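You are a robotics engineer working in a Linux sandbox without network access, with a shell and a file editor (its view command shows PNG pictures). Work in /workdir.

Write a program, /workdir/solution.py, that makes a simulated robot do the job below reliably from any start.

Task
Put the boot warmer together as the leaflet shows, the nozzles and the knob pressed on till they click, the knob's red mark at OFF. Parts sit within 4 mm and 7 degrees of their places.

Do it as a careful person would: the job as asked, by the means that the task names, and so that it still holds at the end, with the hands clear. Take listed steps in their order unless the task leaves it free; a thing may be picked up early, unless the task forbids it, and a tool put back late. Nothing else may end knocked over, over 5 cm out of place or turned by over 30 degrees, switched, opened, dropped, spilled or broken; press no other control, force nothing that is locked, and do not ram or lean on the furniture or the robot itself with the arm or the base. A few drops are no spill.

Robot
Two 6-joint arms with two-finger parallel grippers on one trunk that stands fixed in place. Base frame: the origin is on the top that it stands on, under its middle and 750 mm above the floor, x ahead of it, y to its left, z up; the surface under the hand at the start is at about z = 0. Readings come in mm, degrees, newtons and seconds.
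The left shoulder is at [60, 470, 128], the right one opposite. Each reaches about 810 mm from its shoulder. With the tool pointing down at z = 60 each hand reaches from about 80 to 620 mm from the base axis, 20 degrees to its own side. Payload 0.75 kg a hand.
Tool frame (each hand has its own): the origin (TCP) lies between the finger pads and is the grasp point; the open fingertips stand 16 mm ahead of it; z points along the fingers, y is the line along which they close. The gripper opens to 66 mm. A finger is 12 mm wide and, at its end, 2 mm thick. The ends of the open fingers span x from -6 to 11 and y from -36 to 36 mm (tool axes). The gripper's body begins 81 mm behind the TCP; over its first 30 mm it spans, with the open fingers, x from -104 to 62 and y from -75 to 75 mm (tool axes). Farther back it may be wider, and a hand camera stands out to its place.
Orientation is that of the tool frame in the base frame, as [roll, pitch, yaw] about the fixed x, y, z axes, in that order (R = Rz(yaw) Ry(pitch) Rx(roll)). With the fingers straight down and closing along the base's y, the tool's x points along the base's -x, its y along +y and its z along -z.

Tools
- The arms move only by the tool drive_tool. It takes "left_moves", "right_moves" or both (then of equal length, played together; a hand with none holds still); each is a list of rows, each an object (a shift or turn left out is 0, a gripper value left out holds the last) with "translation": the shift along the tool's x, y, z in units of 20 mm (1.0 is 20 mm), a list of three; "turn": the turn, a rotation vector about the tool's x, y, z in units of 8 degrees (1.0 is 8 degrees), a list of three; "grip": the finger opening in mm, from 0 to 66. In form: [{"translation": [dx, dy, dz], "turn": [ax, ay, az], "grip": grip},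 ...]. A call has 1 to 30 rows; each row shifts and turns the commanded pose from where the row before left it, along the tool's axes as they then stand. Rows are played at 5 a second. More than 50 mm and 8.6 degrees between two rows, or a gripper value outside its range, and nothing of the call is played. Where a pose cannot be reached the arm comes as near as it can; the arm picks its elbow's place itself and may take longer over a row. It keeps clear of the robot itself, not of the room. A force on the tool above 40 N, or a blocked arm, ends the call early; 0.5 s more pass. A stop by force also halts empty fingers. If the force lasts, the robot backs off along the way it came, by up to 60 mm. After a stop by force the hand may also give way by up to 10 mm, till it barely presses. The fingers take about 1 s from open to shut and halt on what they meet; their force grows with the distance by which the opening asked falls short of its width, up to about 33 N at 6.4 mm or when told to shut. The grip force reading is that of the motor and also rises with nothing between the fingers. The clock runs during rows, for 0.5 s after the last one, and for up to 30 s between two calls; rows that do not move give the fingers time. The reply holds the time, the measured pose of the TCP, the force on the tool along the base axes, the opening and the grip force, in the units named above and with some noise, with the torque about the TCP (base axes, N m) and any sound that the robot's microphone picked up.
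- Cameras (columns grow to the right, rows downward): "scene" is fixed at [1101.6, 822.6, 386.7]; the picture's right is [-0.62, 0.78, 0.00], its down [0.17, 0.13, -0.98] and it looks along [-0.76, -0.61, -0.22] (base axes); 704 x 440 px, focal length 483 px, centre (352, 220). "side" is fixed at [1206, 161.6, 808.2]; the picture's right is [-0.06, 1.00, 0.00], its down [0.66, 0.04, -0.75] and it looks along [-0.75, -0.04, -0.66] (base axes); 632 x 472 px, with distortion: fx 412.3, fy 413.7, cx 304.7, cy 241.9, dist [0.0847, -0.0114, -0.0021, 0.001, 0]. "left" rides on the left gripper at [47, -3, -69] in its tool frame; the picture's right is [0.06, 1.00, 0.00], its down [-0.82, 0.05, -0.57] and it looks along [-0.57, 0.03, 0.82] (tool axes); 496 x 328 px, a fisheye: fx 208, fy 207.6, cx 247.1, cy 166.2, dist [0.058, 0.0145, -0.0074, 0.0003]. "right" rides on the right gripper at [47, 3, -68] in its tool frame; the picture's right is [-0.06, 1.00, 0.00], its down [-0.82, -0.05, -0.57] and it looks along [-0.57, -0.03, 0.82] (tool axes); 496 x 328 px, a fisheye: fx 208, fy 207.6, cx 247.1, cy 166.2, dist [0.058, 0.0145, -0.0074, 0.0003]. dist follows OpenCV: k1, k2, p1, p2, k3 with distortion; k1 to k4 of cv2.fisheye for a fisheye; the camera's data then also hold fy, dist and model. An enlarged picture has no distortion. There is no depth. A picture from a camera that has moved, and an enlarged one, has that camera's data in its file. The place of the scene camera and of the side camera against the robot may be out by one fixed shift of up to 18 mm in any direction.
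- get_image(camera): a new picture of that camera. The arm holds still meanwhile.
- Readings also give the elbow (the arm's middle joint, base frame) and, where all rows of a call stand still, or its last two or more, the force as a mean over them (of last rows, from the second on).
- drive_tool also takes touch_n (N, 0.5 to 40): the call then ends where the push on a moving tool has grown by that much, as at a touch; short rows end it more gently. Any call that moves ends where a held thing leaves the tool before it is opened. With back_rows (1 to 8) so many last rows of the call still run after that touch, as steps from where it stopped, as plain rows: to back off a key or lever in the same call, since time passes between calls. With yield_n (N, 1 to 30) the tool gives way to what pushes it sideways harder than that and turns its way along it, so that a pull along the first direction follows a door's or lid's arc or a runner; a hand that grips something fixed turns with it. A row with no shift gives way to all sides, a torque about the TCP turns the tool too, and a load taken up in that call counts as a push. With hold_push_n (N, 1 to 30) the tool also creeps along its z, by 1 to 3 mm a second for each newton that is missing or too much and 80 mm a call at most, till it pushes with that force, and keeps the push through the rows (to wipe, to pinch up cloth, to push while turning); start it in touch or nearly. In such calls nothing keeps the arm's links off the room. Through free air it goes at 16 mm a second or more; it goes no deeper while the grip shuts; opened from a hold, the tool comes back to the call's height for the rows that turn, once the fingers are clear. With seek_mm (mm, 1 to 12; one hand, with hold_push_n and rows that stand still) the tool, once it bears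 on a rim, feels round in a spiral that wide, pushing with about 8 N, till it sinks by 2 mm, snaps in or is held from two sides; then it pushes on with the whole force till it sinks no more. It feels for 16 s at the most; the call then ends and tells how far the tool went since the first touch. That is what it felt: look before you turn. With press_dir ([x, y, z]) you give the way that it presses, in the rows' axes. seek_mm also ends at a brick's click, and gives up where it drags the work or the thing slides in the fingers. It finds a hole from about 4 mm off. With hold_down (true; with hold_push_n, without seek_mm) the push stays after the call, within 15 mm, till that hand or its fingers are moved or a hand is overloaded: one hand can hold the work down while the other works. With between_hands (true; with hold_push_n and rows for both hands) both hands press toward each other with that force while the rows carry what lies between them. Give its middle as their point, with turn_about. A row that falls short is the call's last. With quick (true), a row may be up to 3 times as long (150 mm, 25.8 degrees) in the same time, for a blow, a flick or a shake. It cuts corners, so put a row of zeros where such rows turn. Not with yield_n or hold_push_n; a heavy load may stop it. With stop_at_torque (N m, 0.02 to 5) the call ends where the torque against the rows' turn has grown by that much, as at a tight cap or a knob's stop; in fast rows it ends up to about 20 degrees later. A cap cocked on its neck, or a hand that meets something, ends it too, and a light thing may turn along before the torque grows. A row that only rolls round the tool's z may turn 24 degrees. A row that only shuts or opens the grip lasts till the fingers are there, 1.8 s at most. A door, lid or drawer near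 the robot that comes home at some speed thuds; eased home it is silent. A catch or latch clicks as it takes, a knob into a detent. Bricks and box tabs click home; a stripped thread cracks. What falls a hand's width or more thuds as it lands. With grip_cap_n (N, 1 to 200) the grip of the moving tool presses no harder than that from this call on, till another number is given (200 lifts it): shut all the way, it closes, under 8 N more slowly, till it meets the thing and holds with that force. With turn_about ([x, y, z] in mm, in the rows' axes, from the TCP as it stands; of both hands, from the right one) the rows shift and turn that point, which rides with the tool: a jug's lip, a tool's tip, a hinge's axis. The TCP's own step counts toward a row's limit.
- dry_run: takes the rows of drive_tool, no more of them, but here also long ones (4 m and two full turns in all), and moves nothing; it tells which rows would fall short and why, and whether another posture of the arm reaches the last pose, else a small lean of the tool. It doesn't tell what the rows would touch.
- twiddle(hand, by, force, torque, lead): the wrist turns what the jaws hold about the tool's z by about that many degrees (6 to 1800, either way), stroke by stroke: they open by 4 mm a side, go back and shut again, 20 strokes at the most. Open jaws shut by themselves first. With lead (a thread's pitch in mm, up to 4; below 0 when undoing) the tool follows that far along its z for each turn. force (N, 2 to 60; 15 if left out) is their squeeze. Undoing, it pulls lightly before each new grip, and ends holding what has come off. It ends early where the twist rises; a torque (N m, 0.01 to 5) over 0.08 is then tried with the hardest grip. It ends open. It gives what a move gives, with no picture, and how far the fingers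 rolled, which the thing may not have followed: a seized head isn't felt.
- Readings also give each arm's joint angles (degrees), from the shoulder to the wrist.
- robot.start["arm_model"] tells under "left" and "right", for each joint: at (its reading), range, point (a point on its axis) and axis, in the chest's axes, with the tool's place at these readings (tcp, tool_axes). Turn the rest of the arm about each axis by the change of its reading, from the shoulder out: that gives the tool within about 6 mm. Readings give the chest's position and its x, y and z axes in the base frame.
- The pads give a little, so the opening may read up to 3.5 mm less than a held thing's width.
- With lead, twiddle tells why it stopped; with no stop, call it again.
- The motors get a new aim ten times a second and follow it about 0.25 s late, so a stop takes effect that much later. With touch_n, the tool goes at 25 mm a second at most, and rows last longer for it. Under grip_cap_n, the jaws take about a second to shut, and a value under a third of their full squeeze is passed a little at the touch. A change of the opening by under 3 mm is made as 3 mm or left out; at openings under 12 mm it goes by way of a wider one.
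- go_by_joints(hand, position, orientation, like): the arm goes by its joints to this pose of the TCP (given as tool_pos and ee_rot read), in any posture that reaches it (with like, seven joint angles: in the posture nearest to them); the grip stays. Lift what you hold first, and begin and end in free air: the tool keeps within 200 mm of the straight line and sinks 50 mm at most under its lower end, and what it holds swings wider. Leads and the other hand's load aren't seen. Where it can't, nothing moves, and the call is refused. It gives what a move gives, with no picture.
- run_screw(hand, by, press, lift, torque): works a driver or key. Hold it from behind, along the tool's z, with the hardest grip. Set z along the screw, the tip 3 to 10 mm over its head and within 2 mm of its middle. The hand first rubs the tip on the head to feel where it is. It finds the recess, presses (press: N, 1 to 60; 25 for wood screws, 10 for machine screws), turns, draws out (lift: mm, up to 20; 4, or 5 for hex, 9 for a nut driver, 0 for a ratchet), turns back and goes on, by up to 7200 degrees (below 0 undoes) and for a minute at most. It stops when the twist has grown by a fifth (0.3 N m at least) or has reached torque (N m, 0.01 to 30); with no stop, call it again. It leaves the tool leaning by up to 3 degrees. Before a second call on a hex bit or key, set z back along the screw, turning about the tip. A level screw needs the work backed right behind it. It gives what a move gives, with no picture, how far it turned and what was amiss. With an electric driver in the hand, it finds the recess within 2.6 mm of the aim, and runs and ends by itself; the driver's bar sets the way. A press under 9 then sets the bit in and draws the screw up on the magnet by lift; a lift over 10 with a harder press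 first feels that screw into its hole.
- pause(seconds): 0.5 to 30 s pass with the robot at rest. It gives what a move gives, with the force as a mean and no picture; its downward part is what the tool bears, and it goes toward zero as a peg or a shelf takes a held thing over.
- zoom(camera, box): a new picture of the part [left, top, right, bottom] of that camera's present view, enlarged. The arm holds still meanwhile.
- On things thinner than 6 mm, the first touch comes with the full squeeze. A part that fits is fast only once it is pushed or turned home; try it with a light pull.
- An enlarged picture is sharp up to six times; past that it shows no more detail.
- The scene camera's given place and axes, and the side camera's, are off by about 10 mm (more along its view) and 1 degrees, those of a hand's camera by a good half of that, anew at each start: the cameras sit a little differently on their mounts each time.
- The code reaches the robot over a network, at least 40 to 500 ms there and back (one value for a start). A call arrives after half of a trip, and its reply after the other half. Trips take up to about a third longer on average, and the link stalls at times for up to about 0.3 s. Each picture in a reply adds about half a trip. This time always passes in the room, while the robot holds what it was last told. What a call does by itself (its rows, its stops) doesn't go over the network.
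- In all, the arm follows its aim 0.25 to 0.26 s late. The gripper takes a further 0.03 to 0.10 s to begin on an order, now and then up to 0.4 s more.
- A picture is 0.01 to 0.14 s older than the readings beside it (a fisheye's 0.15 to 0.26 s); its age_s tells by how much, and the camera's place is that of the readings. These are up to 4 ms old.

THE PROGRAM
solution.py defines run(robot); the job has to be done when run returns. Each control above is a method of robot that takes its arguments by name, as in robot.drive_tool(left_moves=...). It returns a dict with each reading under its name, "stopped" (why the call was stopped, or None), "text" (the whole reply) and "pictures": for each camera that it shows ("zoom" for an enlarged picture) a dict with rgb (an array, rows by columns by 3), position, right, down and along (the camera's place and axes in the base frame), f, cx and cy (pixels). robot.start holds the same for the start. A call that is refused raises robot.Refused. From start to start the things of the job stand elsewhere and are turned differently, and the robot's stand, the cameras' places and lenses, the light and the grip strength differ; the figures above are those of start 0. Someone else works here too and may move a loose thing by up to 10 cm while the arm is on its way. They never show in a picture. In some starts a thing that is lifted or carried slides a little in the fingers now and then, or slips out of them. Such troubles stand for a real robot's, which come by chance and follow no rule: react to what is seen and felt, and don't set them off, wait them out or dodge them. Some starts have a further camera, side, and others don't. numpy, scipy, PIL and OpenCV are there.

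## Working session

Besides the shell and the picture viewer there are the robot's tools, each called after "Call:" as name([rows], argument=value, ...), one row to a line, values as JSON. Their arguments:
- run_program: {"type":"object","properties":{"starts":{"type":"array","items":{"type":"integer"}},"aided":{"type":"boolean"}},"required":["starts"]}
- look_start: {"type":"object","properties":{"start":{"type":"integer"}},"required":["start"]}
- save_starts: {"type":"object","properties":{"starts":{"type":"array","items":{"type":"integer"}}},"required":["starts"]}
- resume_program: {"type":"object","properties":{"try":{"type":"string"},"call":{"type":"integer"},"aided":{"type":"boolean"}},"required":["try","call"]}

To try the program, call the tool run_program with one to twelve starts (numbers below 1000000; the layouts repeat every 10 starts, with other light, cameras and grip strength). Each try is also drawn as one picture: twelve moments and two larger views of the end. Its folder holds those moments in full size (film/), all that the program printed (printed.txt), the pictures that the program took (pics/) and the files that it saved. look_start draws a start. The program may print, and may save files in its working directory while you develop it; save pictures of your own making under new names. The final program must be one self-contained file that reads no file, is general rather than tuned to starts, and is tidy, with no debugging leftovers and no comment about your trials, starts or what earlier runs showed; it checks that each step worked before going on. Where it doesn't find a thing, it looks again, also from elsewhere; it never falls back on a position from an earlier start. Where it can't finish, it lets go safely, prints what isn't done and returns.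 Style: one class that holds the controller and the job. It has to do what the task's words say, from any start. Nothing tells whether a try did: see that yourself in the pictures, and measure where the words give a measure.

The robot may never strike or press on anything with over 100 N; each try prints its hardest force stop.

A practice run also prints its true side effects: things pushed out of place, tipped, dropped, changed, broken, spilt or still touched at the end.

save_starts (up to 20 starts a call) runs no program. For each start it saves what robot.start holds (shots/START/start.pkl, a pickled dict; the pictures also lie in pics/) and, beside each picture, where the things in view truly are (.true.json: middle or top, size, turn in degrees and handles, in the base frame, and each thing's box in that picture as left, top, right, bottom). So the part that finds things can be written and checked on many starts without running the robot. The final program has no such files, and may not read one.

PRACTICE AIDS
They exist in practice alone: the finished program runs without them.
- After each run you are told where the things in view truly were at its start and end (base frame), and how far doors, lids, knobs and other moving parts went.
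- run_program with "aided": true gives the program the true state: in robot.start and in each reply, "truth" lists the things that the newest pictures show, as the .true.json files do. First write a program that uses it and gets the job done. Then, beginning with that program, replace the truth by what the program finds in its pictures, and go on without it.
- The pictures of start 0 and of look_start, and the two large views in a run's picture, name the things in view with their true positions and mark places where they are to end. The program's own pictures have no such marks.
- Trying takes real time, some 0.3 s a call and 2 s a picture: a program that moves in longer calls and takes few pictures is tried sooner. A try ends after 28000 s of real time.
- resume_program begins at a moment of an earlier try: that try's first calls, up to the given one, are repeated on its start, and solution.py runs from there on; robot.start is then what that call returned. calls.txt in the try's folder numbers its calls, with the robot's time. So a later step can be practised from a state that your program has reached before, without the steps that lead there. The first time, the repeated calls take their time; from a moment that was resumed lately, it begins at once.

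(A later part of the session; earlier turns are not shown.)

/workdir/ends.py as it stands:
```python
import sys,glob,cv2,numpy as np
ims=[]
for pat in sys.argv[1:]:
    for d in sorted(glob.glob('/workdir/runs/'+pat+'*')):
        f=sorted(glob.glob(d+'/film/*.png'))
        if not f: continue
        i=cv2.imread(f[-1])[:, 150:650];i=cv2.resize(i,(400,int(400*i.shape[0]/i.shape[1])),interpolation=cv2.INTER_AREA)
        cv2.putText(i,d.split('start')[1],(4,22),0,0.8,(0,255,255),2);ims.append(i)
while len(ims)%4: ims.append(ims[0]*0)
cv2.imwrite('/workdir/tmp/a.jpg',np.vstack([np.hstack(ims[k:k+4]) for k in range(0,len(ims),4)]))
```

View /workdir/runs/040_start156/film.png

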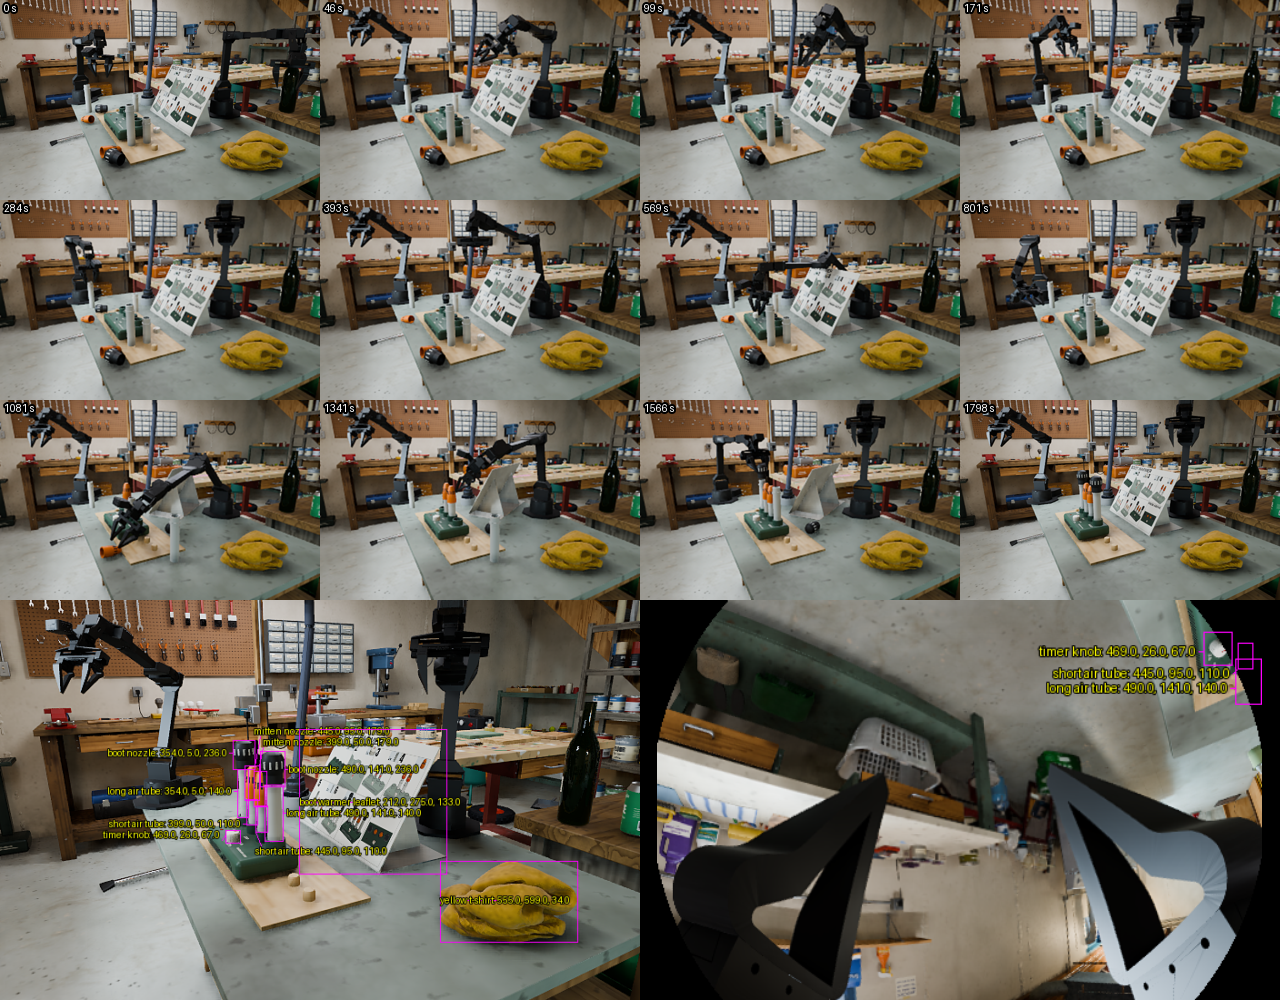

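```bash
cd /workdir && ls runs/040_start123 && head -5 runs/040_start123/calls.txt | cut -c1-300; grep -n -i "click" runs/040_start123/calls.txt | cut -c1-260 | head -40; grep -n "click" solution.py | head -40
```

```text
calls.txt
film
film.png
pics
printed.txt
solution.py
1 2.5 s drive_tool
2 5.4 s drive_tool
3 11.7 s drive_tool
4 11.9 s zoom
5 15.8 s drive_tool
235:                  [(2, 3), (4, 5), (6, 7)], width=32, tint="pale", lean=1.0, clicks=False,
240:              width=31.5, tint="pale", lean=0.0, clicks=True,
245:                       [(2, 5)], width=40.8, tint="orange", lean=-10.5, clicks=True,
249:                     [(2, 3), (3, 7)], width=50, tint="dark", lean=0.0, clicks=True,
1559:                        np.hypot(x, y) < 6 and z < (17 if part.model.clicks else 5):
1649:    def unclicked(self):
1650:        return [part for part in self.parts if part.seat and part.model.clicks and not part.snapped]
1659:        elif not model.clicks:
2048:        snapped, short = self.press(arm, goal, 11 if part.model.clicks else 7)
2050:        return goal if part.snapped or short < (seat.depth - 5 if part.model.clicks else 5) else None
2072:        if model.clicks and not part.snapped:
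2082:        """Presses with the shut fingers on the top of a part that has not yet clicked."""
2096:            raise RuntimeError("the %s did not click" % part.model.name)
2166:                unclicked = [part for part in self.unclicked() if part.presses < 2]
2167:                if unclicked:
2168:                    self.press_home(unclicked[0])
2211:            ["the %s was not heard to click" % part.model.name for part in self.unclicked()]
```

Call:
run_program(starts=[124,125,147,131,132,128])

```text
start 124: the program ran to its end; ended at 1267 s after 486 calls; force stops 0; side effects: none; picture: runs/041_start124/film.png
truly, at the start (base frame, mm): long air tube middle [150.0, -169.0, 83.0], turned 164.0 degrees; short air tube middle [542.0, -11.0, 53.0], turned -128.0 degrees; short air tube middle [546.0, 204.0, 62.0], turned 45.0 degrees; long air tube middle [650.0, 84.0, 83.0], turned -105.0 degrees; boot nozzle middle [390.0, -230.0, 25.0], turned 151.0 degrees; mitten nozzle middle [272.0, -27.0, 28.0], turned 26.0 degrees; mitten nozzle middle [601.0, 149.0, 46.0], turned 45.0 degrees; boot nozzle middle [655.0, 202.0, 43.0], turned 45.0 degrees; timer knob middle [414.0, 271.0, 10.0], turned -94.0 degrees; boot warmer leaflet middle [191.0, 237.0, 133.0], turned 43.0 degrees; boot warmer base middle [442.0, 53.0, 46.0], turned 45.0 degrees; warmer parts board middle [421.0, 74.0, 15.0], turned 45.0 degrees
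truly, at the end (base frame, mm): long air tube middle [355.0, 5.0, 140.0], turned 38.0 degrees; short air tube middle [445.0, 96.0, 110.0], turned -138.0 degrees; short air tube middle [401.0, 50.0, 110.0], turned 108.0 degrees; long air tube middle [490.0, 140.0, 140.0], turned 169.0 degrees; boot nozzle middle [355.0, 5.0, 236.0], turned 52.0 degrees; mitten nozzle middle [401.0, 50.0, 179.0], turned -174.0 degrees; mitten nozzle middle [445.0, 96.0, 179.0], turned 16.0 degrees; boot nozzle middle [490.0, 140.0, 236.0], turned 49.0 degrees; timer knob middle [469.0, 26.0, 67.0], turned 45.0 degrees; yellow t-shirt middle [555.0, 599.0, 34.0], its own corners (two of the hem, then the upper outer ends) [[581.0, 663.0, 1.0], [578.0, 594.0, 1.0], [470.0, 528.0, 1.0], [510.0, 620.0, 1.0]], the middle of its top edge [529.0, 602.0, 64.0], 17% lying open; boot warmer leaflet middle [191.0, 237.0, 133.0], turned 43.0 degrees
done: the boot warmer is put together

start 125: the program ran to its end; ended at 1444 s after 611 calls; force stops 0; side effects: none; picture: runs/041_start125/film.png
truly, at the start (base frame, mm): long air tube middle [204.0, -120.0, 92.0], turned 143.0 degrees; short air tube middle [338.0, 141.0, 62.0], turned -20.0 degrees; short air tube middle [733.0, 172.0, 53.0], turned -87.0 degrees; long air tube middle [567.0, 233.0, 92.0], turned 53.0 degrees; boot nozzle middle [240.0, -242.0, 25.0], turned -81.0 degrees; mitten nozzle middle [340.0, -104.0, 28.0], turned -37.0 degrees; mitten nozzle middle [604.0, 35.0, 19.0], turned -153.0 degrees; boot nozzle middle [655.0, 202.0, 43.0], turned 45.0 degrees; timer knob middle [443.0, 199.0, 19.0], turned -53.0 degrees; boot warmer leaflet middle [185.0, 269.0, 133.0], turned 36.0 degrees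; boot warmer base middle [442.0, 53.0, 46.0], turned 45.0 degrees; warmer parts board middle [421.0, 74.0, 15.0], turned 45.0 degrees
truly, at the end (base frame, mm): long air tube middle [354.0, 5.0, 140.0], turned 40.0 degrees; short air tube middle [445.0, 95.0, 110.0], turned 8.0 degrees; short air tube middle [400.0, 50.0, 110.0], turned -66.0 degrees; long air tube middle [491.0, 141.0, 140.0], turned 48.0 degrees; boot nozzle middle [354.0, 5.0, 236.0], turned -95.0 degrees; mitten nozzle middle [400.0, 50.0, 179.0], turned -123.0 degrees; mitten nozzle middle [445.0, 95.0, 179.0], turned 89.0 degrees; boot nozzle middle [491.0, 141.0, 236.0], turned 70.0 degrees; timer knob middle [469.0, 26.0, 67.0], turned 42.0 degrees; boot warmer leaflet middle [184.0, 273.0, 133.0], turned 36.0 degrees; yellow t-shirt middle [555.0, 599.0, 34.0], its own corners (two of the hem, then the upper outer ends) [[581.0, 663.0, 1.0], [578.0, 593.0, 1.0], [470.0, 528.0, 1.0], [510.0, 619.0, 1.0]], the middle of its top edge [529.0, 601.0, 64.0], 17% lying open
done: the boot warmer is put together

start 147: the program ran to its end; ended at 1396 s after 624 calls; force stops 0; side effects: none; picture: runs/041_start147/film.png
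truly, at the start (base frame, mm): long air tube middle [227.0, -125.0, 92.0], turned 72.0 degrees; short air tube middle [280.0, 55.0, 62.0], turned -64.0 degrees; short air tube middle [602.0, 157.0, 62.0], turned 114.0 degrees; long air tube middle [572.0, 281.0, 92.0], turned -64.0 degrees; boot nozzle middle [185.0, -178.0, 25.0], turned -115.0 degrees; mitten nozzle middle [361.0, -204.0, 19.0], turned -108.0 degrees; mitten nozzle middle [642.0, 92.0, 19.0], turned 5.0 degrees; boot nozzle middle [671.0, 194.0, 34.0], turned 24.0 degrees; timer knob middle [404.0, 204.0, 19.0], turned -96.0 degrees; empty cider bottle middle [85.0, 792.0, 200.0], turned -45.0 degrees; empty drink can middle [149.0, 912.0, 111.0], turned -23.0 degrees; empty drink can middle [141.0, 1018.0, 111.0], turned -67.0 degrees; yellow t-shirt middle [555.0, 599.0, 34.0], its own corners (two of the hem, then the upper outer ends) [[581.0, 663.0, 1.0], [578.0, 593.0, 1.0], [470.0, 528.0, 1.0], [510.0, 619.0, 1.0]], the middle of its top edge [529.0, 601.0, 64.0], 17% lying open
truly, at the end (base frame, mm): long air tube middle [490.0, 141.0, 140.0], turned 79.0 degrees; short air tube middle [445.0, 95.0, 110.0], turned -25.0 degrees; short air tube middle [399.0, 50.0, 110.0], turned 123.0 degrees; long air tube middle [354.0, 5.0, 140.0], turned 50.0 degrees; boot nozzle middle [355.0, 4.0, 236.0], turned -52.0 degrees; mitten nozzle middle [399.0, 50.0, 179.0], turned 139.0 degrees; mitten nozzle middle [445.0, 95.0, 179.0], turned 135.0 degrees; boot nozzle middle [490.0, 141.0, 236.0], turned -177.0 degrees; timer knob middle [469.0, 26.0, 67.0], turned 46.0 degrees; boot warmer leaflet middle [201.0, 279.0, 133.0], turned 55.0 degrees; yellow t-shirt middle [555.0, 599.0, 34.0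], its own corners (two of the hem, then the upper outer ends) [[581.0, 663.0, 1.0], [578.0, 593.0, 1.0], [470.0, 528.0, 1.0], [510.0, 619.0, 1.0]], the middle of its top edge [529.0, 601.0, 64.0], 17% lying open
done: the boot warmer is put together

start 131: the program ran to its end; ended at 1237 s after 566 calls; force stops 0; side effects: none; picture: runs/041_start131/film.png
truly, at the start (base frame, mm): long air tube middle [163.0, -242.0, 18.0], turned -40.0 degrees; short air tube middle [330.0, 175.0, 53.0], turned -139.0 degrees; short air tube middle [528.0, 231.0, 62.0], turned 97.0 degrees; long air tube middle [595.0, 253.0, 92.0], turned 45.0 degrees; boot nozzle middle [208.0, -277.0, 25.0], turned 51.0 degrees; mitten nozzle middle [233.0, -9.0, 28.0], turned -49.0 degrees; mitten nozzle middle [601.0, 148.0, 46.0], turned 45.0 degrees; boot nozzle middle [655.0, 202.0, 43.0], turned 45.0 degrees; timer knob middle [418.0, 253.0, 10.0], turned 67.0 degrees; boot warmer leaflet middle [191.0, 264.0, 133.0], turned 37.0 degrees; boot warmer base middle [442.0, 53.0, 46.0], turned 45.0 degrees; warmer parts board middle [421.0, 74.0, 15.0], turned 45.0 degrees
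truly, at the end (base frame, mm): long air tube middle [355.0, 5.0, 140.0], turned 106.0 degrees; short air tube middle [445.0, 96.0, 110.0], turned -123.0 degrees; short air tube middle [399.0, 51.0, 110.0], turned 112.0 degrees; long air tube middle [490.0, 141.0, 140.0], turned -51.0 degrees; boot nozzle middle [355.0, 5.0, 236.0], turned 10.0 degrees; mitten nozzle middle [399.0, 51.0, 179.0], turned -172.0 degrees; mitten nozzle middle [445.0, 96.0, 179.0], turned -29.0 degrees; boot nozzle middle [490.0, 141.0, 236.0], turned 41.0 degrees; timer knob middle [469.0, 26.0, 67.0], turned 45.0 degrees; yellow t-shirt middle [555.0, 599.0, 34.0], its own corners (two of the hem, then the upper outer ends) [[581.0, 663.0, 1.0], [578.0, 593.0, 1.0], [470.0, 528.0, 1.0], [510.0, 619.0, 1.0]], the middle of its top edge [529.0, 601.0, 64.0], 17% lying open; boot warmer leaflet middle [191.0, 264.0, 133.0], turned 37.0 degrees
done: the boot warmer is put together

start 132: the simulator could not run this start; take another

start 128: the program ran to its end; ended at 1338 s after 541 calls; force stops 0; side effects: none; picture: runs/041_start128/film.png
truly, at the start (base frame, mm): long air tube middle [221.0, -249.0, 83.0], turned -109.0 degrees; short air tube middle [276.0, 160.0, 18.0], turned -132.0 degrees; short air tube middle [546.0, 204.0, 62.0], turned 45.0 degrees; long air tube middle [595.0, 253.0, 92.0], turned 45.0 degrees; boot nozzle middle [160.0, -173.0, 24.0], turned -134.0 degrees; mitten nozzle middle [356.0, -132.0, 28.0], turned 25.0 degrees; mitten nozzle middle [601.0, 149.0, 46.0], turned 45.0 degrees; boot nozzle middle [655.0, 202.0, 43.0], turned 45.0 degrees; timer knob middle [383.0, 251.0, 10.0], turned -123.0 degrees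; boot warmer leaflet middle [150.0, 260.0, 133.0], turned 35.0 degrees; boot warmer base middle [442.0, 53.0, 46.0], turned 45.0 degrees; warmer parts board middle [421.0, 74.0, 15.0], turned 45.0 degrees
truly, at the end (base frame, mm): long air tube middle [354.0, 5.0, 140.0], turned 146.0 degrees; short air tube middle [399.0, 51.0, 110.0], turned 50.0 degrees; short air tube middle [445.0, 96.0, 110.0], turned -22.0 degrees; long air tube middle [491.0, 142.0, 140.0], turned -79.0 degrees; boot nozzle middle [355.0, 5.0, 236.0], turned -82.0 degrees; mitten nozzle middle [399.0, 51.0, 179.0], turned 157.0 degrees; mitten nozzle middle [445.0, 96.0, 179.0], turned -22.0 degrees; boot nozzle middle [490.0, 142.0, 236.0], turned 61.0 degrees; timer knob middle [469.0, 27.0, 67.0], turned 45.0 degrees; yellow t-shirt middle [555.0, 599.0, 34.0], its own corners (two of the hem, then the upper outer ends) [[581.0, 663.0, 1.0], [578.0, 594.0, 1.0], [470.0, 528.0, 1.0], [510.0, 620.0, 1.0]], the middle of its top edge [529.0, 602.0, 64.0], 17% lying open; boot warmer leaflet middle [150.0, 260.0, 133.0], turned 35.0 degrees
done: the boot warmer is put together
```

```bash
cd /workdir; grep -n "snapped\|sound\|heard" solution.py; sed -n 2005,2100p solution.py; sed -n 2145,2228p solution.py; python3 ends.py 040 041
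```

```text
191:    return Record(model=model, pose=at, seat=None, snapped=False, presses=0, price=3.0)
1650:        return [part for part in self.parts if part.seat and part.model.clicks and not part.snapped]
2026:        Tells whether something snapped, and how far short of the goal the tool stayed."""
2048:        snapped, short = self.press(arm, goal, 11 if part.model.clicks else 7)
2049:        part.snapped = snapped or SNAP in told
2050:        return goal if part.snapped or short < (seat.depth - 5 if part.model.clicks else 5) else None
2072:        if model.clicks and not part.snapped:
2073:            part.snapped = self.press(arm, goal, KNOB_PUSH if model is KNOB else HARDEST_PUSH)[0]
2093:        part.snapped = SNAP in self.glide(arm, goal, 2.5, free=False) or self.press(arm, goal, HARDEST_PUSH + 3)[0]
2095:        if not part.snapped:
2211:            ["the %s was not heard to click" % part.model.name for part in self.unclicked()]
        if not fit:
            return None
        part.pose = inverse(fit.motion) @ part.pose
        views = [view]
        for camera in self.fixed:
            view = self.look(camera, mouth[:3, 3] + 20 * UP, 70)
            if view and self.register([view], [seat.host], mouth, spread_of(1.5, 0.05), (6, 3)):
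                views.append(view)
        fit = fine_fit(views, [part], part.pose, spread_of(1.5, (1.5, 1.5, 0.01)), self.solids_but(part))
        part.pose = fit.motion @ part.pose
        return inverse(self.tool(arm)) @ part.pose if fit.score > (0.3 if part.model is KNOB else 0.38) else None

    def push(self, arm, goal, forces):
        """Presses straight down, with one force after another, on whatever keeps the tool from the goal."""
        q = posture(arm.shoulder, goal)
        yielding = -jacobian(arm.shoulder, q)[2] / STIFFNESS
        return self.send(arm, q - arm.offsets + friction(arm.shoulder, q)[0] + np.outer(forces, yielding))

    def press(self, arm, goal, most):
        """Presses harder and harder, up to the most or till the fingers slide.

        Tells whether something snapped, and how far short of the goal the tool stayed."""
        for force in np.linspace(0, most, int(most / 4) + 2)[1:]:
            told = self.push(arm, goal, [force - 2, force, force])
            short = self.tool(arm)[2, 3] - goal[2, 3]
            if SNAP in told or short < -5:
                break
        return SNAP in told + self.push(arm, self.tool(arm), [force / 2, 0, 0]), short

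    def lower_into(self, arm, seat, target):
        """Lines the held part up over its seat and lowers it. Returns the tool's goal, or None if it won't go in."""
        part = arm.held
        self.glide(arm, shift((seat.depth + 12) * UP) @ target @ inverse(arm.grasp))
        for height in (6, 3):
            grasp = self.sight_seat(arm, seat)
            if grasp is None:
                return None
            goal = target @ inverse(grasp)
            self.settle(arm, shift((seat.depth + height) * UP) @ goal, 0.5, 1.5, grasp[:3, 3])
        told = self.glide(arm, shift(max(0, seat.depth - 14) * UP) @ goal, 2, free=False)
        if self.tool(arm)[2, 3] - goal[2, 3] > seat.depth - 3.5:
            return None
        told += self.glide(arm, goal, 2.5, free=False)
        snapped, short = self.press(arm, goal, 11 if part.model.clicks else 7)
        part.snapped = snapped or SNAP in told
        return goal if part.snapped or short < (seat.depth - 5 if part.model.clicks else 5) else None

    def put_on(self, arm, seat):
        """Brings the held part over its seat, lowers it into place, presses it home and checks that it sits.

        If the part won't go in, the hand tries again from another side where it can."""
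        part, model = arm.held, arm.held.model
        targets = seat_pose(seat) @ AZIMUTHS[:1 if model is KNOB else None]
        merits = ease(arm.shoulder, targets @ inverse(arm.grasp), spread_for(model), self.scene(part, seat))
        if not np.isfinite(merits.max()):
            raise RuntimeError("the hand cannot put the %s on as it holds it" % model.name)
        for _ in range(4):
            target = targets[merits.argmax()]
            self.go(arm, posture(arm.shoulder, shift((seat.depth + 30) * UP) @ target @ inverse(arm.grasp)))
            goal = self.lower_into(arm, seat, target)
            if goal is not None:
                break
            self.glide(arm, shift((seat.depth + 25) * UP) @ target @ inverse(arm.grasp), 4)
            merits -= 2 * np.exp(-np.linalg.norm(targets[:, :3, 0] - target[:3, 0], axis=1) / 0.3)
        else:
            raise RuntimeError("the %s does not go into its place" % model.name)
        part.pose, part.seat, self.focus = target, seat, target[:3, 3]
        if model.clicks and not part.snapped:
            part.snapped = self.press(arm, goal, KNOB_PUSH if model is KNOB else HARDEST_PUSH)[0]
        self.let_go(arm, spread_for(model))
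        view = self.sits(part, (arm.side, *self.fixed) if model is KNOB else (*self.fixed, arm.side))
        if not view:
            raise RuntimeError("the %s is not to be seen in its place" % model.name)
        if model is KNOB:
            self.mark_error = mark_angle([view], view.part, [])[0]

    def press_home(self, part):
        """Presses with the shut fingers on the top of a part that has not yet clicked."""
        way = self.best_arm(part, part.seat, [(part.pose, self.scene(part, part.seat))],
                            partial(best_hold, choices=pressing_holds(part.model), keyed=False), [40])
        part.presses += 1
        if not np.isfinite(way.merit):
            raise RuntimeError("no hand can press on the %s" % part.model.name)
        arm, goal = way.arm, self.come_up(way)
        self.glide(arm, shift(10 * UP) @ goal, grip=0)
        self.settle(arm, shift(5 * UP) @ goal, 1, 2)
        part.pose = seat_pose(part.seat)
        goal[2, 3] = part.pose[2, 3] + way.holds[0][2, 3]
        part.snapped = SNAP in self.glide(arm, goal, 2.5, free=False) or self.press(arm, goal, HARDEST_PUSH + 3)[0]
        self.glide(arm, shift(LIFT * UP) @ self.tool(arm))
        if not part.snapped:
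            raise RuntimeError("the %s did not click" % part.model.name)

    def sits(self, part, cameras):
        """The first view from these cameras that shows a part in its seat, if any does."""
        nominal = thing(part.model, seat_pose(part.seat))
                arm.held = arm.held if arm.opening > 1 else None
            if arm.held is self.leaflet and arm.held:
                self.stand_leaflet(arm)
            elif arm.held and not arm.held.seat:
                self.find_in_hand(arm)
                self.glide(arm, shift(LIFT * UP) @ self.tool(arm))
                self.set_down(arm)
            elif arm_room(arm.shoulder, self.joints(arm), hand_skin(arm.opening), self.solids_but()) < 20:
                self.let_go(arm, min(OPEN, max(arm.opening + 16, 50)))
        for arm in self.arms:
            self.park(arm)

    def work(self):
        """Works through the leaflet's steps. After a setback, and at the end, it looks at everything again."""
        in_doubt = bool(self.missing())
        for _ in range(MOST_STEPS):
            try:
                if in_doubt:
                    self.free_hands()
                    self.take_stock()
                    in_doubt = False
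                unclicked = [part for part in self.unclicked() if part.presses < 2]
                if unclicked:
                    self.press_home(unclicked[0])
                elif self.undone():
                    self.advance(self.undone()[0])
                    in_doubt = not self.undone()
                else:
                    return
            except self.troubles as trouble:
                print("setback:", trouble)
                self.setbacks += 1
                if self.setbacks > MOST_SETBACKS:
                    return
                in_doubt = True

    def tidy_up(self):
        """Frees the hands, stands the leaflet back where it was and parks the arms."""
        self.free_hands()
        slide = distance(self.leaflet.pose, self.leaflet_home) > 20 and self.find_slide([self.leaflet_home], ())
        if slide:
            self.move_leaflet(slide)
            self.free_hands()
        if distance(self.leaflet.pose, self.leaflet_home) > 30:
            raise RuntimeError("the leaflet is not back in its place")

    def give_up_holds(self):
        """Lowers whatever a hand still holds onto what is under it, and lets go."""
        for arm in self.arms:
            if arm.held:
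                self.feel_down(arm, self.tool(arm), np.arange(-7, -400, -7))
                self.let_go(arm, OPEN)

    def persist(self, step):
        """Tries a step a few times, and tells whether it came off."""
        for _ in range(4):
            try:
                step()
                return True
            except self.troubles as trouble:
                print("setback:", trouble)
        return False

    def faults(self):
        """What is not as the leaflet shows it."""
        faults = ["a %s is not put on" % model.name for model in self.undone()] + \
            ["the %s was not heard to click" % part.model.name for part in self.unclicked()]
        if abs(self.mark_error) > 7 * DEG:
            faults.append("the knob's mark is %.0f degrees from OFF" % abs(self.mark_error / DEG))
        return faults

    def do(self):
        faults = []
        if self.persist(self.survey):
            self.work()
            if not self.persist(self.tidy_up):
                faults.append("the leaflet or a hand is not back in its place")
                self.persist(self.give_up_holds)
        faults += self.faults()
        print("not done: " + "; ".join(faults) if faults else "done: the boot warmer is put together")


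def run(robot):
    BootWarmerJob(robot).do()
```

Call:
run_program(starts=[129,142,166,157,152,133])

```text
start 129: the simulator could not run this start; take another

start 142: the program ran to its end; ended at 1022 s after 458 calls; force stops 0; side effects: none; picture: runs/042_start142/film.png
truly, at the start (base frame, mm): long air tube middle [315.0, -159.0, 92.0], turned -117.0 degrees; short air tube middle [347.0, -104.0, 62.0], turned 11.0 degrees; short air tube middle [546.0, 204.0, 62.0], turned 45.0 degrees; long air tube middle [593.0, 32.0, 83.0], turned -73.0 degrees; boot nozzle middle [293.0, -257.0, 25.0], turned -90.0 degrees; mitten nozzle middle [413.0, -138.0, 20.0], turned 7.0 degrees; mitten nozzle middle [601.0, 148.0, 46.0], turned 45.0 degrees; boot nozzle middle [655.0, 202.0, 43.0], turned 45.0 degrees; timer knob middle [360.0, 214.0, 10.0], turned -73.0 degrees; boot warmer leaflet middle [226.0, 284.0, 133.0], turned 47.0 degrees; boot warmer base middle [442.0, 53.0, 46.0], turned 45.0 degrees; warmer parts board middle [421.0, 74.0, 15.0], turned 45.0 degrees
truly, at the end (base frame, mm): long air tube middle [490.0, 141.0, 140.0], turned -151.0 degrees; short air tube middle [444.0, 95.0, 110.0], turned 26.0 degrees; short air tube middle [399.0, 51.0, 110.0], turned 120.0 degrees; long air tube middle [355.0, 5.0, 140.0], turned -78.0 degrees; boot nozzle middle [355.0, 5.0, 236.0], turned -125.0 degrees; mitten nozzle middle [399.0, 51.0, 179.0], turned -176.0 degrees; mitten nozzle middle [444.0, 95.0, 179.0], turned 1.0 degrees; boot nozzle middle [490.0, 141.0, 236.0], turned 31.0 degrees; timer knob middle [469.0, 26.0, 67.0], turned 45.0 degrees; boot warmer leaflet middle [226.0, 284.0, 133.0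], turned 47.0 degrees; yellow t-shirt middle [555.0, 599.0, 34.0], its own corners (two of the hem, then the upper outer ends) [[581.0, 663.0, 1.0], [578.0, 593.0, 1.0], [470.0, 528.0, 1.0], [510.0, 619.0, 1.0]], the middle of its top edge [529.0, 601.0, 64.0], 17% lying open
done: the boot warmer is put together

start 166: the program ran to its end; ended at 1591 s after 699 calls; force stops 0; side effects: none; picture: runs/042_start166/film.png
truly, at the start (base frame, mm): long air tube middle [262.0, -271.0, 83.0], turned -26.0 degrees; short air tube middle [193.0, -2.0, 62.0], turned -162.0 degrees; short air tube middle [546.0, 204.0, 62.0], turned 45.0 degrees; long air tube middle [585.0, 154.0, 92.0], turned 58.0 degrees; boot nozzle middle [276.0, -180.0, 34.0], turned 108.0 degrees; mitten nozzle middle [411.0, -181.0, 19.0], turned -43.0 degrees; mitten nozzle middle [667.0, 112.0, 18.0], turned 58.0 degrees; boot nozzle middle [710.0, 148.0, 24.0], turned -17.0 degrees; timer knob middle [440.0, 209.0, 19.0], turned -104.0 degrees; boot warmer leaflet middle [216.0, 279.0, 133.0], turned 45.0 degrees; boot warmer base middle [442.0, 53.0, 46.0], turned 45.0 degrees; warmer parts board middle [421.0, 74.0, 15.0], turned 45.0 degrees
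truly, at the end (base frame, mm): long air tube middle [354.0, 6.0, 140.0], turned -122.0 degrees; short air tube middle [445.0, 96.0, 110.0], turned 126.0 degrees; short air tube middle [400.0, 51.0, 110.0], turned 108.0 degrees; long air tube middle [491.0, 142.0, 140.0], turned 20.0 degrees; boot nozzle middle [355.0, 6.0, 236.0], turned -125.0 degrees; mitten nozzle middle [401.0, 51.0, 179.0], turned -167.0 degrees; mitten nozzle middle [445.0, 96.0, 179.0], turned 160.0 degrees; boot nozzle middle [491.0, 142.0, 236.0], turned 63.0 degrees; timer knob middle [469.0, 27.0, 67.0], turned 44.0 degrees; boot warmer leaflet middle [211.0, 277.0, 133.0], turned 45.0 degrees; yellow t-shirt middle [555.0, 599.0, 34.0], its own corners (two of the hem, then the upper outer ends) [[581.0, 663.0, 1.0], [578.0, 594.0, 1.0], [470.0, 528.0, 1.0], [510.0, 620.0, 1.0]], the middle of its top edge [529.0, 602.0, 64.0], 17% lying open
setback: the mitten nozzle does not go into its place
done: the boot warmer is put together

start 157: the program ran to its end; ended at 1373 s after 626 calls; force stops 0; side effects: none; picture: runs/042_start157/film.png
truly, at the start (base frame, mm): long air tube middle [227.0, -125.0, 92.0], turned 72.0 degrees; short air tube middle [280.0, 55.0, 62.0], turned -64.0 degrees; short air tube middle [602.0, 157.0, 62.0], turned 114.0 degrees; long air tube middle [572.0, 281.0, 92.0], turned -64.0 degrees; boot nozzle middle [185.0, -178.0, 25.0], turned -115.0 degrees; mitten nozzle middle [361.0, -204.0, 19.0], turned -108.0 degrees; mitten nozzle middle [642.0, 92.0, 19.0], turned 5.0 degrees; boot nozzle middle [671.0, 194.0, 34.0], turned 24.0 degrees; timer knob middle [404.0, 204.0, 19.0], turned -96.0 degrees; boot warmer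 leaflet middle [204.0, 276.0, 133.0], turned 56.0 degrees; boot warmer base middle [442.0, 53.0, 46.0], turned 45.0 degrees; warmer parts board middle [421.0, 74.0, 15.0], turned 45.0 degrees
truly, at the end (base frame, mm): long air tube middle [490.0, 140.0, 140.0], turned 82.0 degrees; short air tube middle [444.0, 95.0, 110.0], turned -23.0 degrees; short air tube middle [398.0, 51.0, 110.0], turned 137.0 degrees; long air tube middle [354.0, 5.0, 140.0], turned 60.0 degrees; boot nozzle middle [355.0, 5.0, 236.0], turned -152.0 degrees; mitten nozzle middle [399.0, 51.0, 179.0], turned 137.0 degrees; mitten nozzle middle [445.0, 95.0, 180.0], turned 142.0 degrees; boot nozzle middle [490.0, 140.0, 236.0], turned -150.0 degrees; timer knob middle [468.0, 26.0, 67.0], turned 44.0 degrees; boot warmer leaflet middle [201.0, 278.0, 133.0], turned 56.0 degrees; yellow t-shirt middle [555.0, 599.0, 34.0], its own corners (two of the hem, then the upper outer ends) [[581.0, 663.0, 1.0], [578.0, 593.0, 1.0], [470.0, 528.0, 1.0], [510.0, 619.0, 1.0]], the middle of its top edge [529.0, 601.0, 64.0], 17% lying open
done: the boot warmer is put together

start 152: the program ran to its end; ended at 986 s after 488 calls; force stops 0; side effects: none; picture: runs/042_start152/film.png
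truly, at the start (base frame, mm): long air tube middle [315.0, -159.0, 92.0], turned -117.0 degrees; short air tube middle [347.0, -104.0, 62.0], turned 11.0 degrees; short air tube middle [546.0, 204.0, 62.0], turned 45.0 degrees; long air tube middle [593.0, 32.0, 83.0], turned -73.0 degrees; boot nozzle middle [293.0, -257.0, 25.0], turned -90.0 degrees; mitten nozzle middle [413.0, -138.0, 20.0], turned 7.0 degrees; mitten nozzle middle [601.0, 148.0, 46.0], turned 45.0 degrees; boot nozzle middle [655.0, 202.0, 43.0], turned 45.0 degrees; timer knob middle [360.0, 214.0, 10.0], turned -73.0 degrees; boot warmer leaflet middle [222.0, 285.0, 133.0], turned 48.0 degrees; boot warmer base middle [442.0, 53.0, 46.0], turned 45.0 degrees; warmer parts board middle [421.0, 74.0, 15.0], turned 45.0 degrees
truly, at the end (base frame, mm): long air tube middle [489.0, 141.0, 140.0], turned -151.0 degrees; short air tube middle [445.0, 96.0, 110.0], turned 28.0 degrees; short air tube middle [399.0, 51.0, 110.0], turned 121.0 degrees; long air tube middle [354.0, 4.0, 140.0], turned -78.0 degrees; boot nozzle middle [355.0, 5.0, 236.0], turned -115.0 degrees; mitten nozzle middle [399.0, 51.0, 179.0], turned -111.0 degrees; mitten nozzle middle [444.0, 96.0, 180.0], turned 1.0 degrees; boot nozzle middle [489.0, 141.0, 236.0], turned 31.0 degrees; timer knob middle [468.0, 26.0, 67.0], turned 45.0 degrees; boot warmer leaflet middle [222.0, 285.0, 133.0], turned 48.0 degrees; yellow t-shirt middle [555.0, 599.0, 34.0], its own corners (two of the hem, then the upper outer ends) [[581.0, 663.0, 1.0], [578.0, 593.0, 1.0], [470.0, 528.0, 1.0], [510.0, 619.0, 1.0]], the middle of its top edge [529.0, 601.0, 64.0], 17% lying open
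done: the boot warmer is put together

start 133: the program ran to its end; ended at 1348 s after 612 calls; force stops 0; side effects: none; picture: runs/042_start133/film.png
truly, at the start (base frame, mm): long air tube middle [157.0, -204.0, 18.0], turned 143.0 degrees; short air tube middle [263.0, 55.0, 62.0], turned 157.0 degrees; short air tube middle [584.0, 35.0, 53.0], turned -81.0 degrees; long air tube middle [682.0, 134.0, 83.0], turned -64.0 degrees; boot nozzle middle [229.0, -238.0, 25.0], turned 176.0 degrees; mitten nozzle middle [360.0, -108.0, 28.0], turned 117.0 degrees; mitten nozzle middle [545.0, 206.0, 46.0], turned -156.0 degrees; boot nozzle middle [744.0, 189.0, 25.0], turned -45.0 degrees; timer knob middle [490.0, 246.0, 19.0], turned 10.0 degrees; boot warmer leaflet middle [177.0, 235.0, 133.0], turned 30.0 degrees; boot warmer base middle [442.0, 53.0, 46.0], turned 45.0 degrees; warmer parts board middle [421.0, 74.0, 15.0], turned 45.0 degrees
truly, at the end (base frame, mm): long air tube middle [354.0, 5.0, 140.0], turned -63.0 degrees; short air tube middle [445.0, 95.0, 110.0], turned -178.0 degrees; short air tube middle [399.0, 50.0, 110.0], turned -107.0 degrees; long air tube middle [490.0, 141.0, 140.0], turned -127.0 degrees; boot nozzle middle [354.0, 5.0, 236.0], turned 112.0 degrees; mitten nozzle middle [399.0, 50.0, 179.0], turned -125.0 degrees; mitten nozzle middle [445.0, 95.0, 179.0], turned -121.0 degrees; boot nozzle middle [494.0, 138.0, 247.0], turned 73.0 degrees; timer knob middle [469.0, 26.0, 67.0], turned 43.0 degrees; yellow t-shirt middle [555.0, 599.0, 34.0], its own corners (two of the hem, then the upper outer ends) [[581.0, 663.0, 1.0], [578.0, 594.0, 1.0], [470.0, 528.0, 1.0], [510.0, 620.0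, 1.0]], the middle of its top edge [529.0, 602.0, 64.0], 17% lying open; boot warmer leaflet middle [180.0, 237.0, 133.0], turned 30.0 degrees
setback: the boot nozzle is no longer where it was
setback: the boot nozzle is no longer where it was
not done: the boot nozzle was not heard to click
```

```bash
cd /workdir; cat runs/042_start133/printed.txt; tail -130 runs/042_start133/calls.txt | awk '{printf "%s %s %s | ", $1,$2,$4} END{print ""}'; ls runs/042_start133/pics | tail -70 | grep png | tr '\n' ' '
```

```text
setback: the boot nozzle is no longer where it was
setback: the boot nozzle is no longer where it was
not done: the boot nozzle was not heard to click
483 1033.3 drive_tool | 484 1034.8 drive_tool | 485 1038.8 drive_tool | 486 1039.0 zoom | 487 1047.9 drive_tool | 488 1050.5 drive_tool | 489 1050.7 zoom | 490 1052.8 drive_tool | 491 1054.6 drive_tool | 492 1056.5 drive_tool | 493 1058.5 drive_tool | 494 1059.8 drive_tool | 495 1061.1 drive_tool | 496 1062.2 drive_tool | 497 1065.2 drive_tool | 498 1065.5 zoom | 499 1072.8 drive_tool | 500 1074.5 drive_tool | 501 1074.7 zoom | 502 1077.5 drive_tool | 503 1079.1 drive_tool | 504 1080.6 drive_tool | 505 1083.1 drive_tool | 506 1084.6 drive_tool | 507 1086.1 drive_tool | 508 1087.6 drive_tool | 509 1089.2 drive_tool | 510 1090.7 drive_tool | 511 1092.5 drive_tool | 512 1095.4 drive_tool | 513 1097.1 drive_tool | 514 1098.7 drive_tool | 515 1102.2 drive_tool | 516 1102.5 zoom | 517 1112.0 drive_tool | 518 1114.0 drive_tool | 519 1116.1 drive_tool | 520 1116.3 zoom | 521 1117.0 zoom | 522 1117.4 zoom | 523 1119.2 drive_tool | 524 1120.8 drive_tool | 525 1122.3 drive_tool | 526 1123.8 drive_tool | 527 1125.5 drive_tool | 528 1127.0 drive_tool | 529 1127.2 zoom | 530 1127.8 zoom | 531 1128.3 zoom | 532 1130.2 drive_tool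 | 533 1131.7 drive_tool | 534 1133.2 drive_tool | 535 1134.7 drive_tool | 536 1136.3 drive_tool | 537 1137.8 drive_tool | 538 1141.4 drive_tool | 539 1143.9 drive_tool | 540 1145.2 drive_tool | 541 1146.5 drive_tool | 542 1147.9 drive_tool | 543 1149.2 drive_tool | 544 1150.5 drive_tool | 545 1151.9 drive_tool | 546 1153.2 drive_tool | 547 1154.5 drive_tool | 548 1155.8 drive_tool | 549 1157.1 drive_tool | 550 1158.5 drive_tool | 551 1159.8 drive_tool | 552 1161.3 drive_tool | 553 1162.6 drive_tool | 554 1165.5 drive_tool | 555 1165.8 zoom | 556 1171.1 drive_tool | 557 1171.3 zoom | 558 1171.6 zoom | 559 1172.0 zoom | 560 1172.3 zoom | 561 1179.2 drive_tool | 562 1180.1 drive_tool | 563 1180.4 zoom | 564 1187.2 drive_tool | 565 1194.0 drive_tool | 566 1195.9 drive_tool | 567 1196.2 zoom | 568 1205.7 drive_tool | 569 1208.2 drive_tool | 570 1208.4 zoom | 571 1214.2 drive_tool | 572 1214.4 zoom | 573 1214.7 zoom | 574 1215.0 zoom | 575 1215.3 zoom | 576 1222.2 drive_tool | 577 1226.3 drive_tool | 578 1226.5 zoom | 579 1233.5 drive_tool | 580 1240.2 drive_tool | 581 1242.5 drive_tool | 582 1242.8 zoom | 583 1252.2 drive_tool | 584 1255.5 drive_tool | 585 1255.7 zoom | 586 1261.5 drive_tool | 587 1261.7 zoom | 588 1262.0 zoom | 589 1262.3 zoom | 590 1262.7 zoom | 591 1269.3 drive_tool | 592 1269.5 zoom | 593 1276.3 drive_tool | 594 1283.1 drive_tool | 595 1285.6 drive_tool | 596 1285.8 zoom | 597 1295.1 drive_tool | 598 1301.2 drive_tool | 599 1308.1 drive_tool | 600 1311.4 drive_tool | 601 1314.7 drive_tool | 602 1316.2 drive_tool | 603 1317.9 drive_tool | 604 1324.6 drive_tool | 605 1329.0 drive_tool | 606 1332.3 drive_tool | 607 1334.9 drive_tool | 608 1337.8 drive_tool | 609 1338.0 zoom | 610 1338.4 zoom | 611 1345.7 drive_tool | 612 1348.0 drive_tool | 
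525_zoom.png 534_zoom.png 537_zoom.png 546_zoom.png 549_zoom.png 565_zoom.png 569_zoom.png 570_zoom.png 571_zoom.png 578_zoom.png 579_zoom.png 580_zoom.png 605_zoom.png 607_zoom.png 608_zoom.png 609_zoom.png 610_zoom.png 613_zoom.png 617_zoom.png 621_zoom.png 623_zoom.png 624_zoom.png 625_zoom.png 626_zoom.png 629_zoom.png 633_zoom.png 636_zoom.png 638_zoom.png 639_zoom.png 640_zoom.png 641_zoom.png 644_zoom.png 648_zoom.png 662_zoom.png 663_zoom.png 
```

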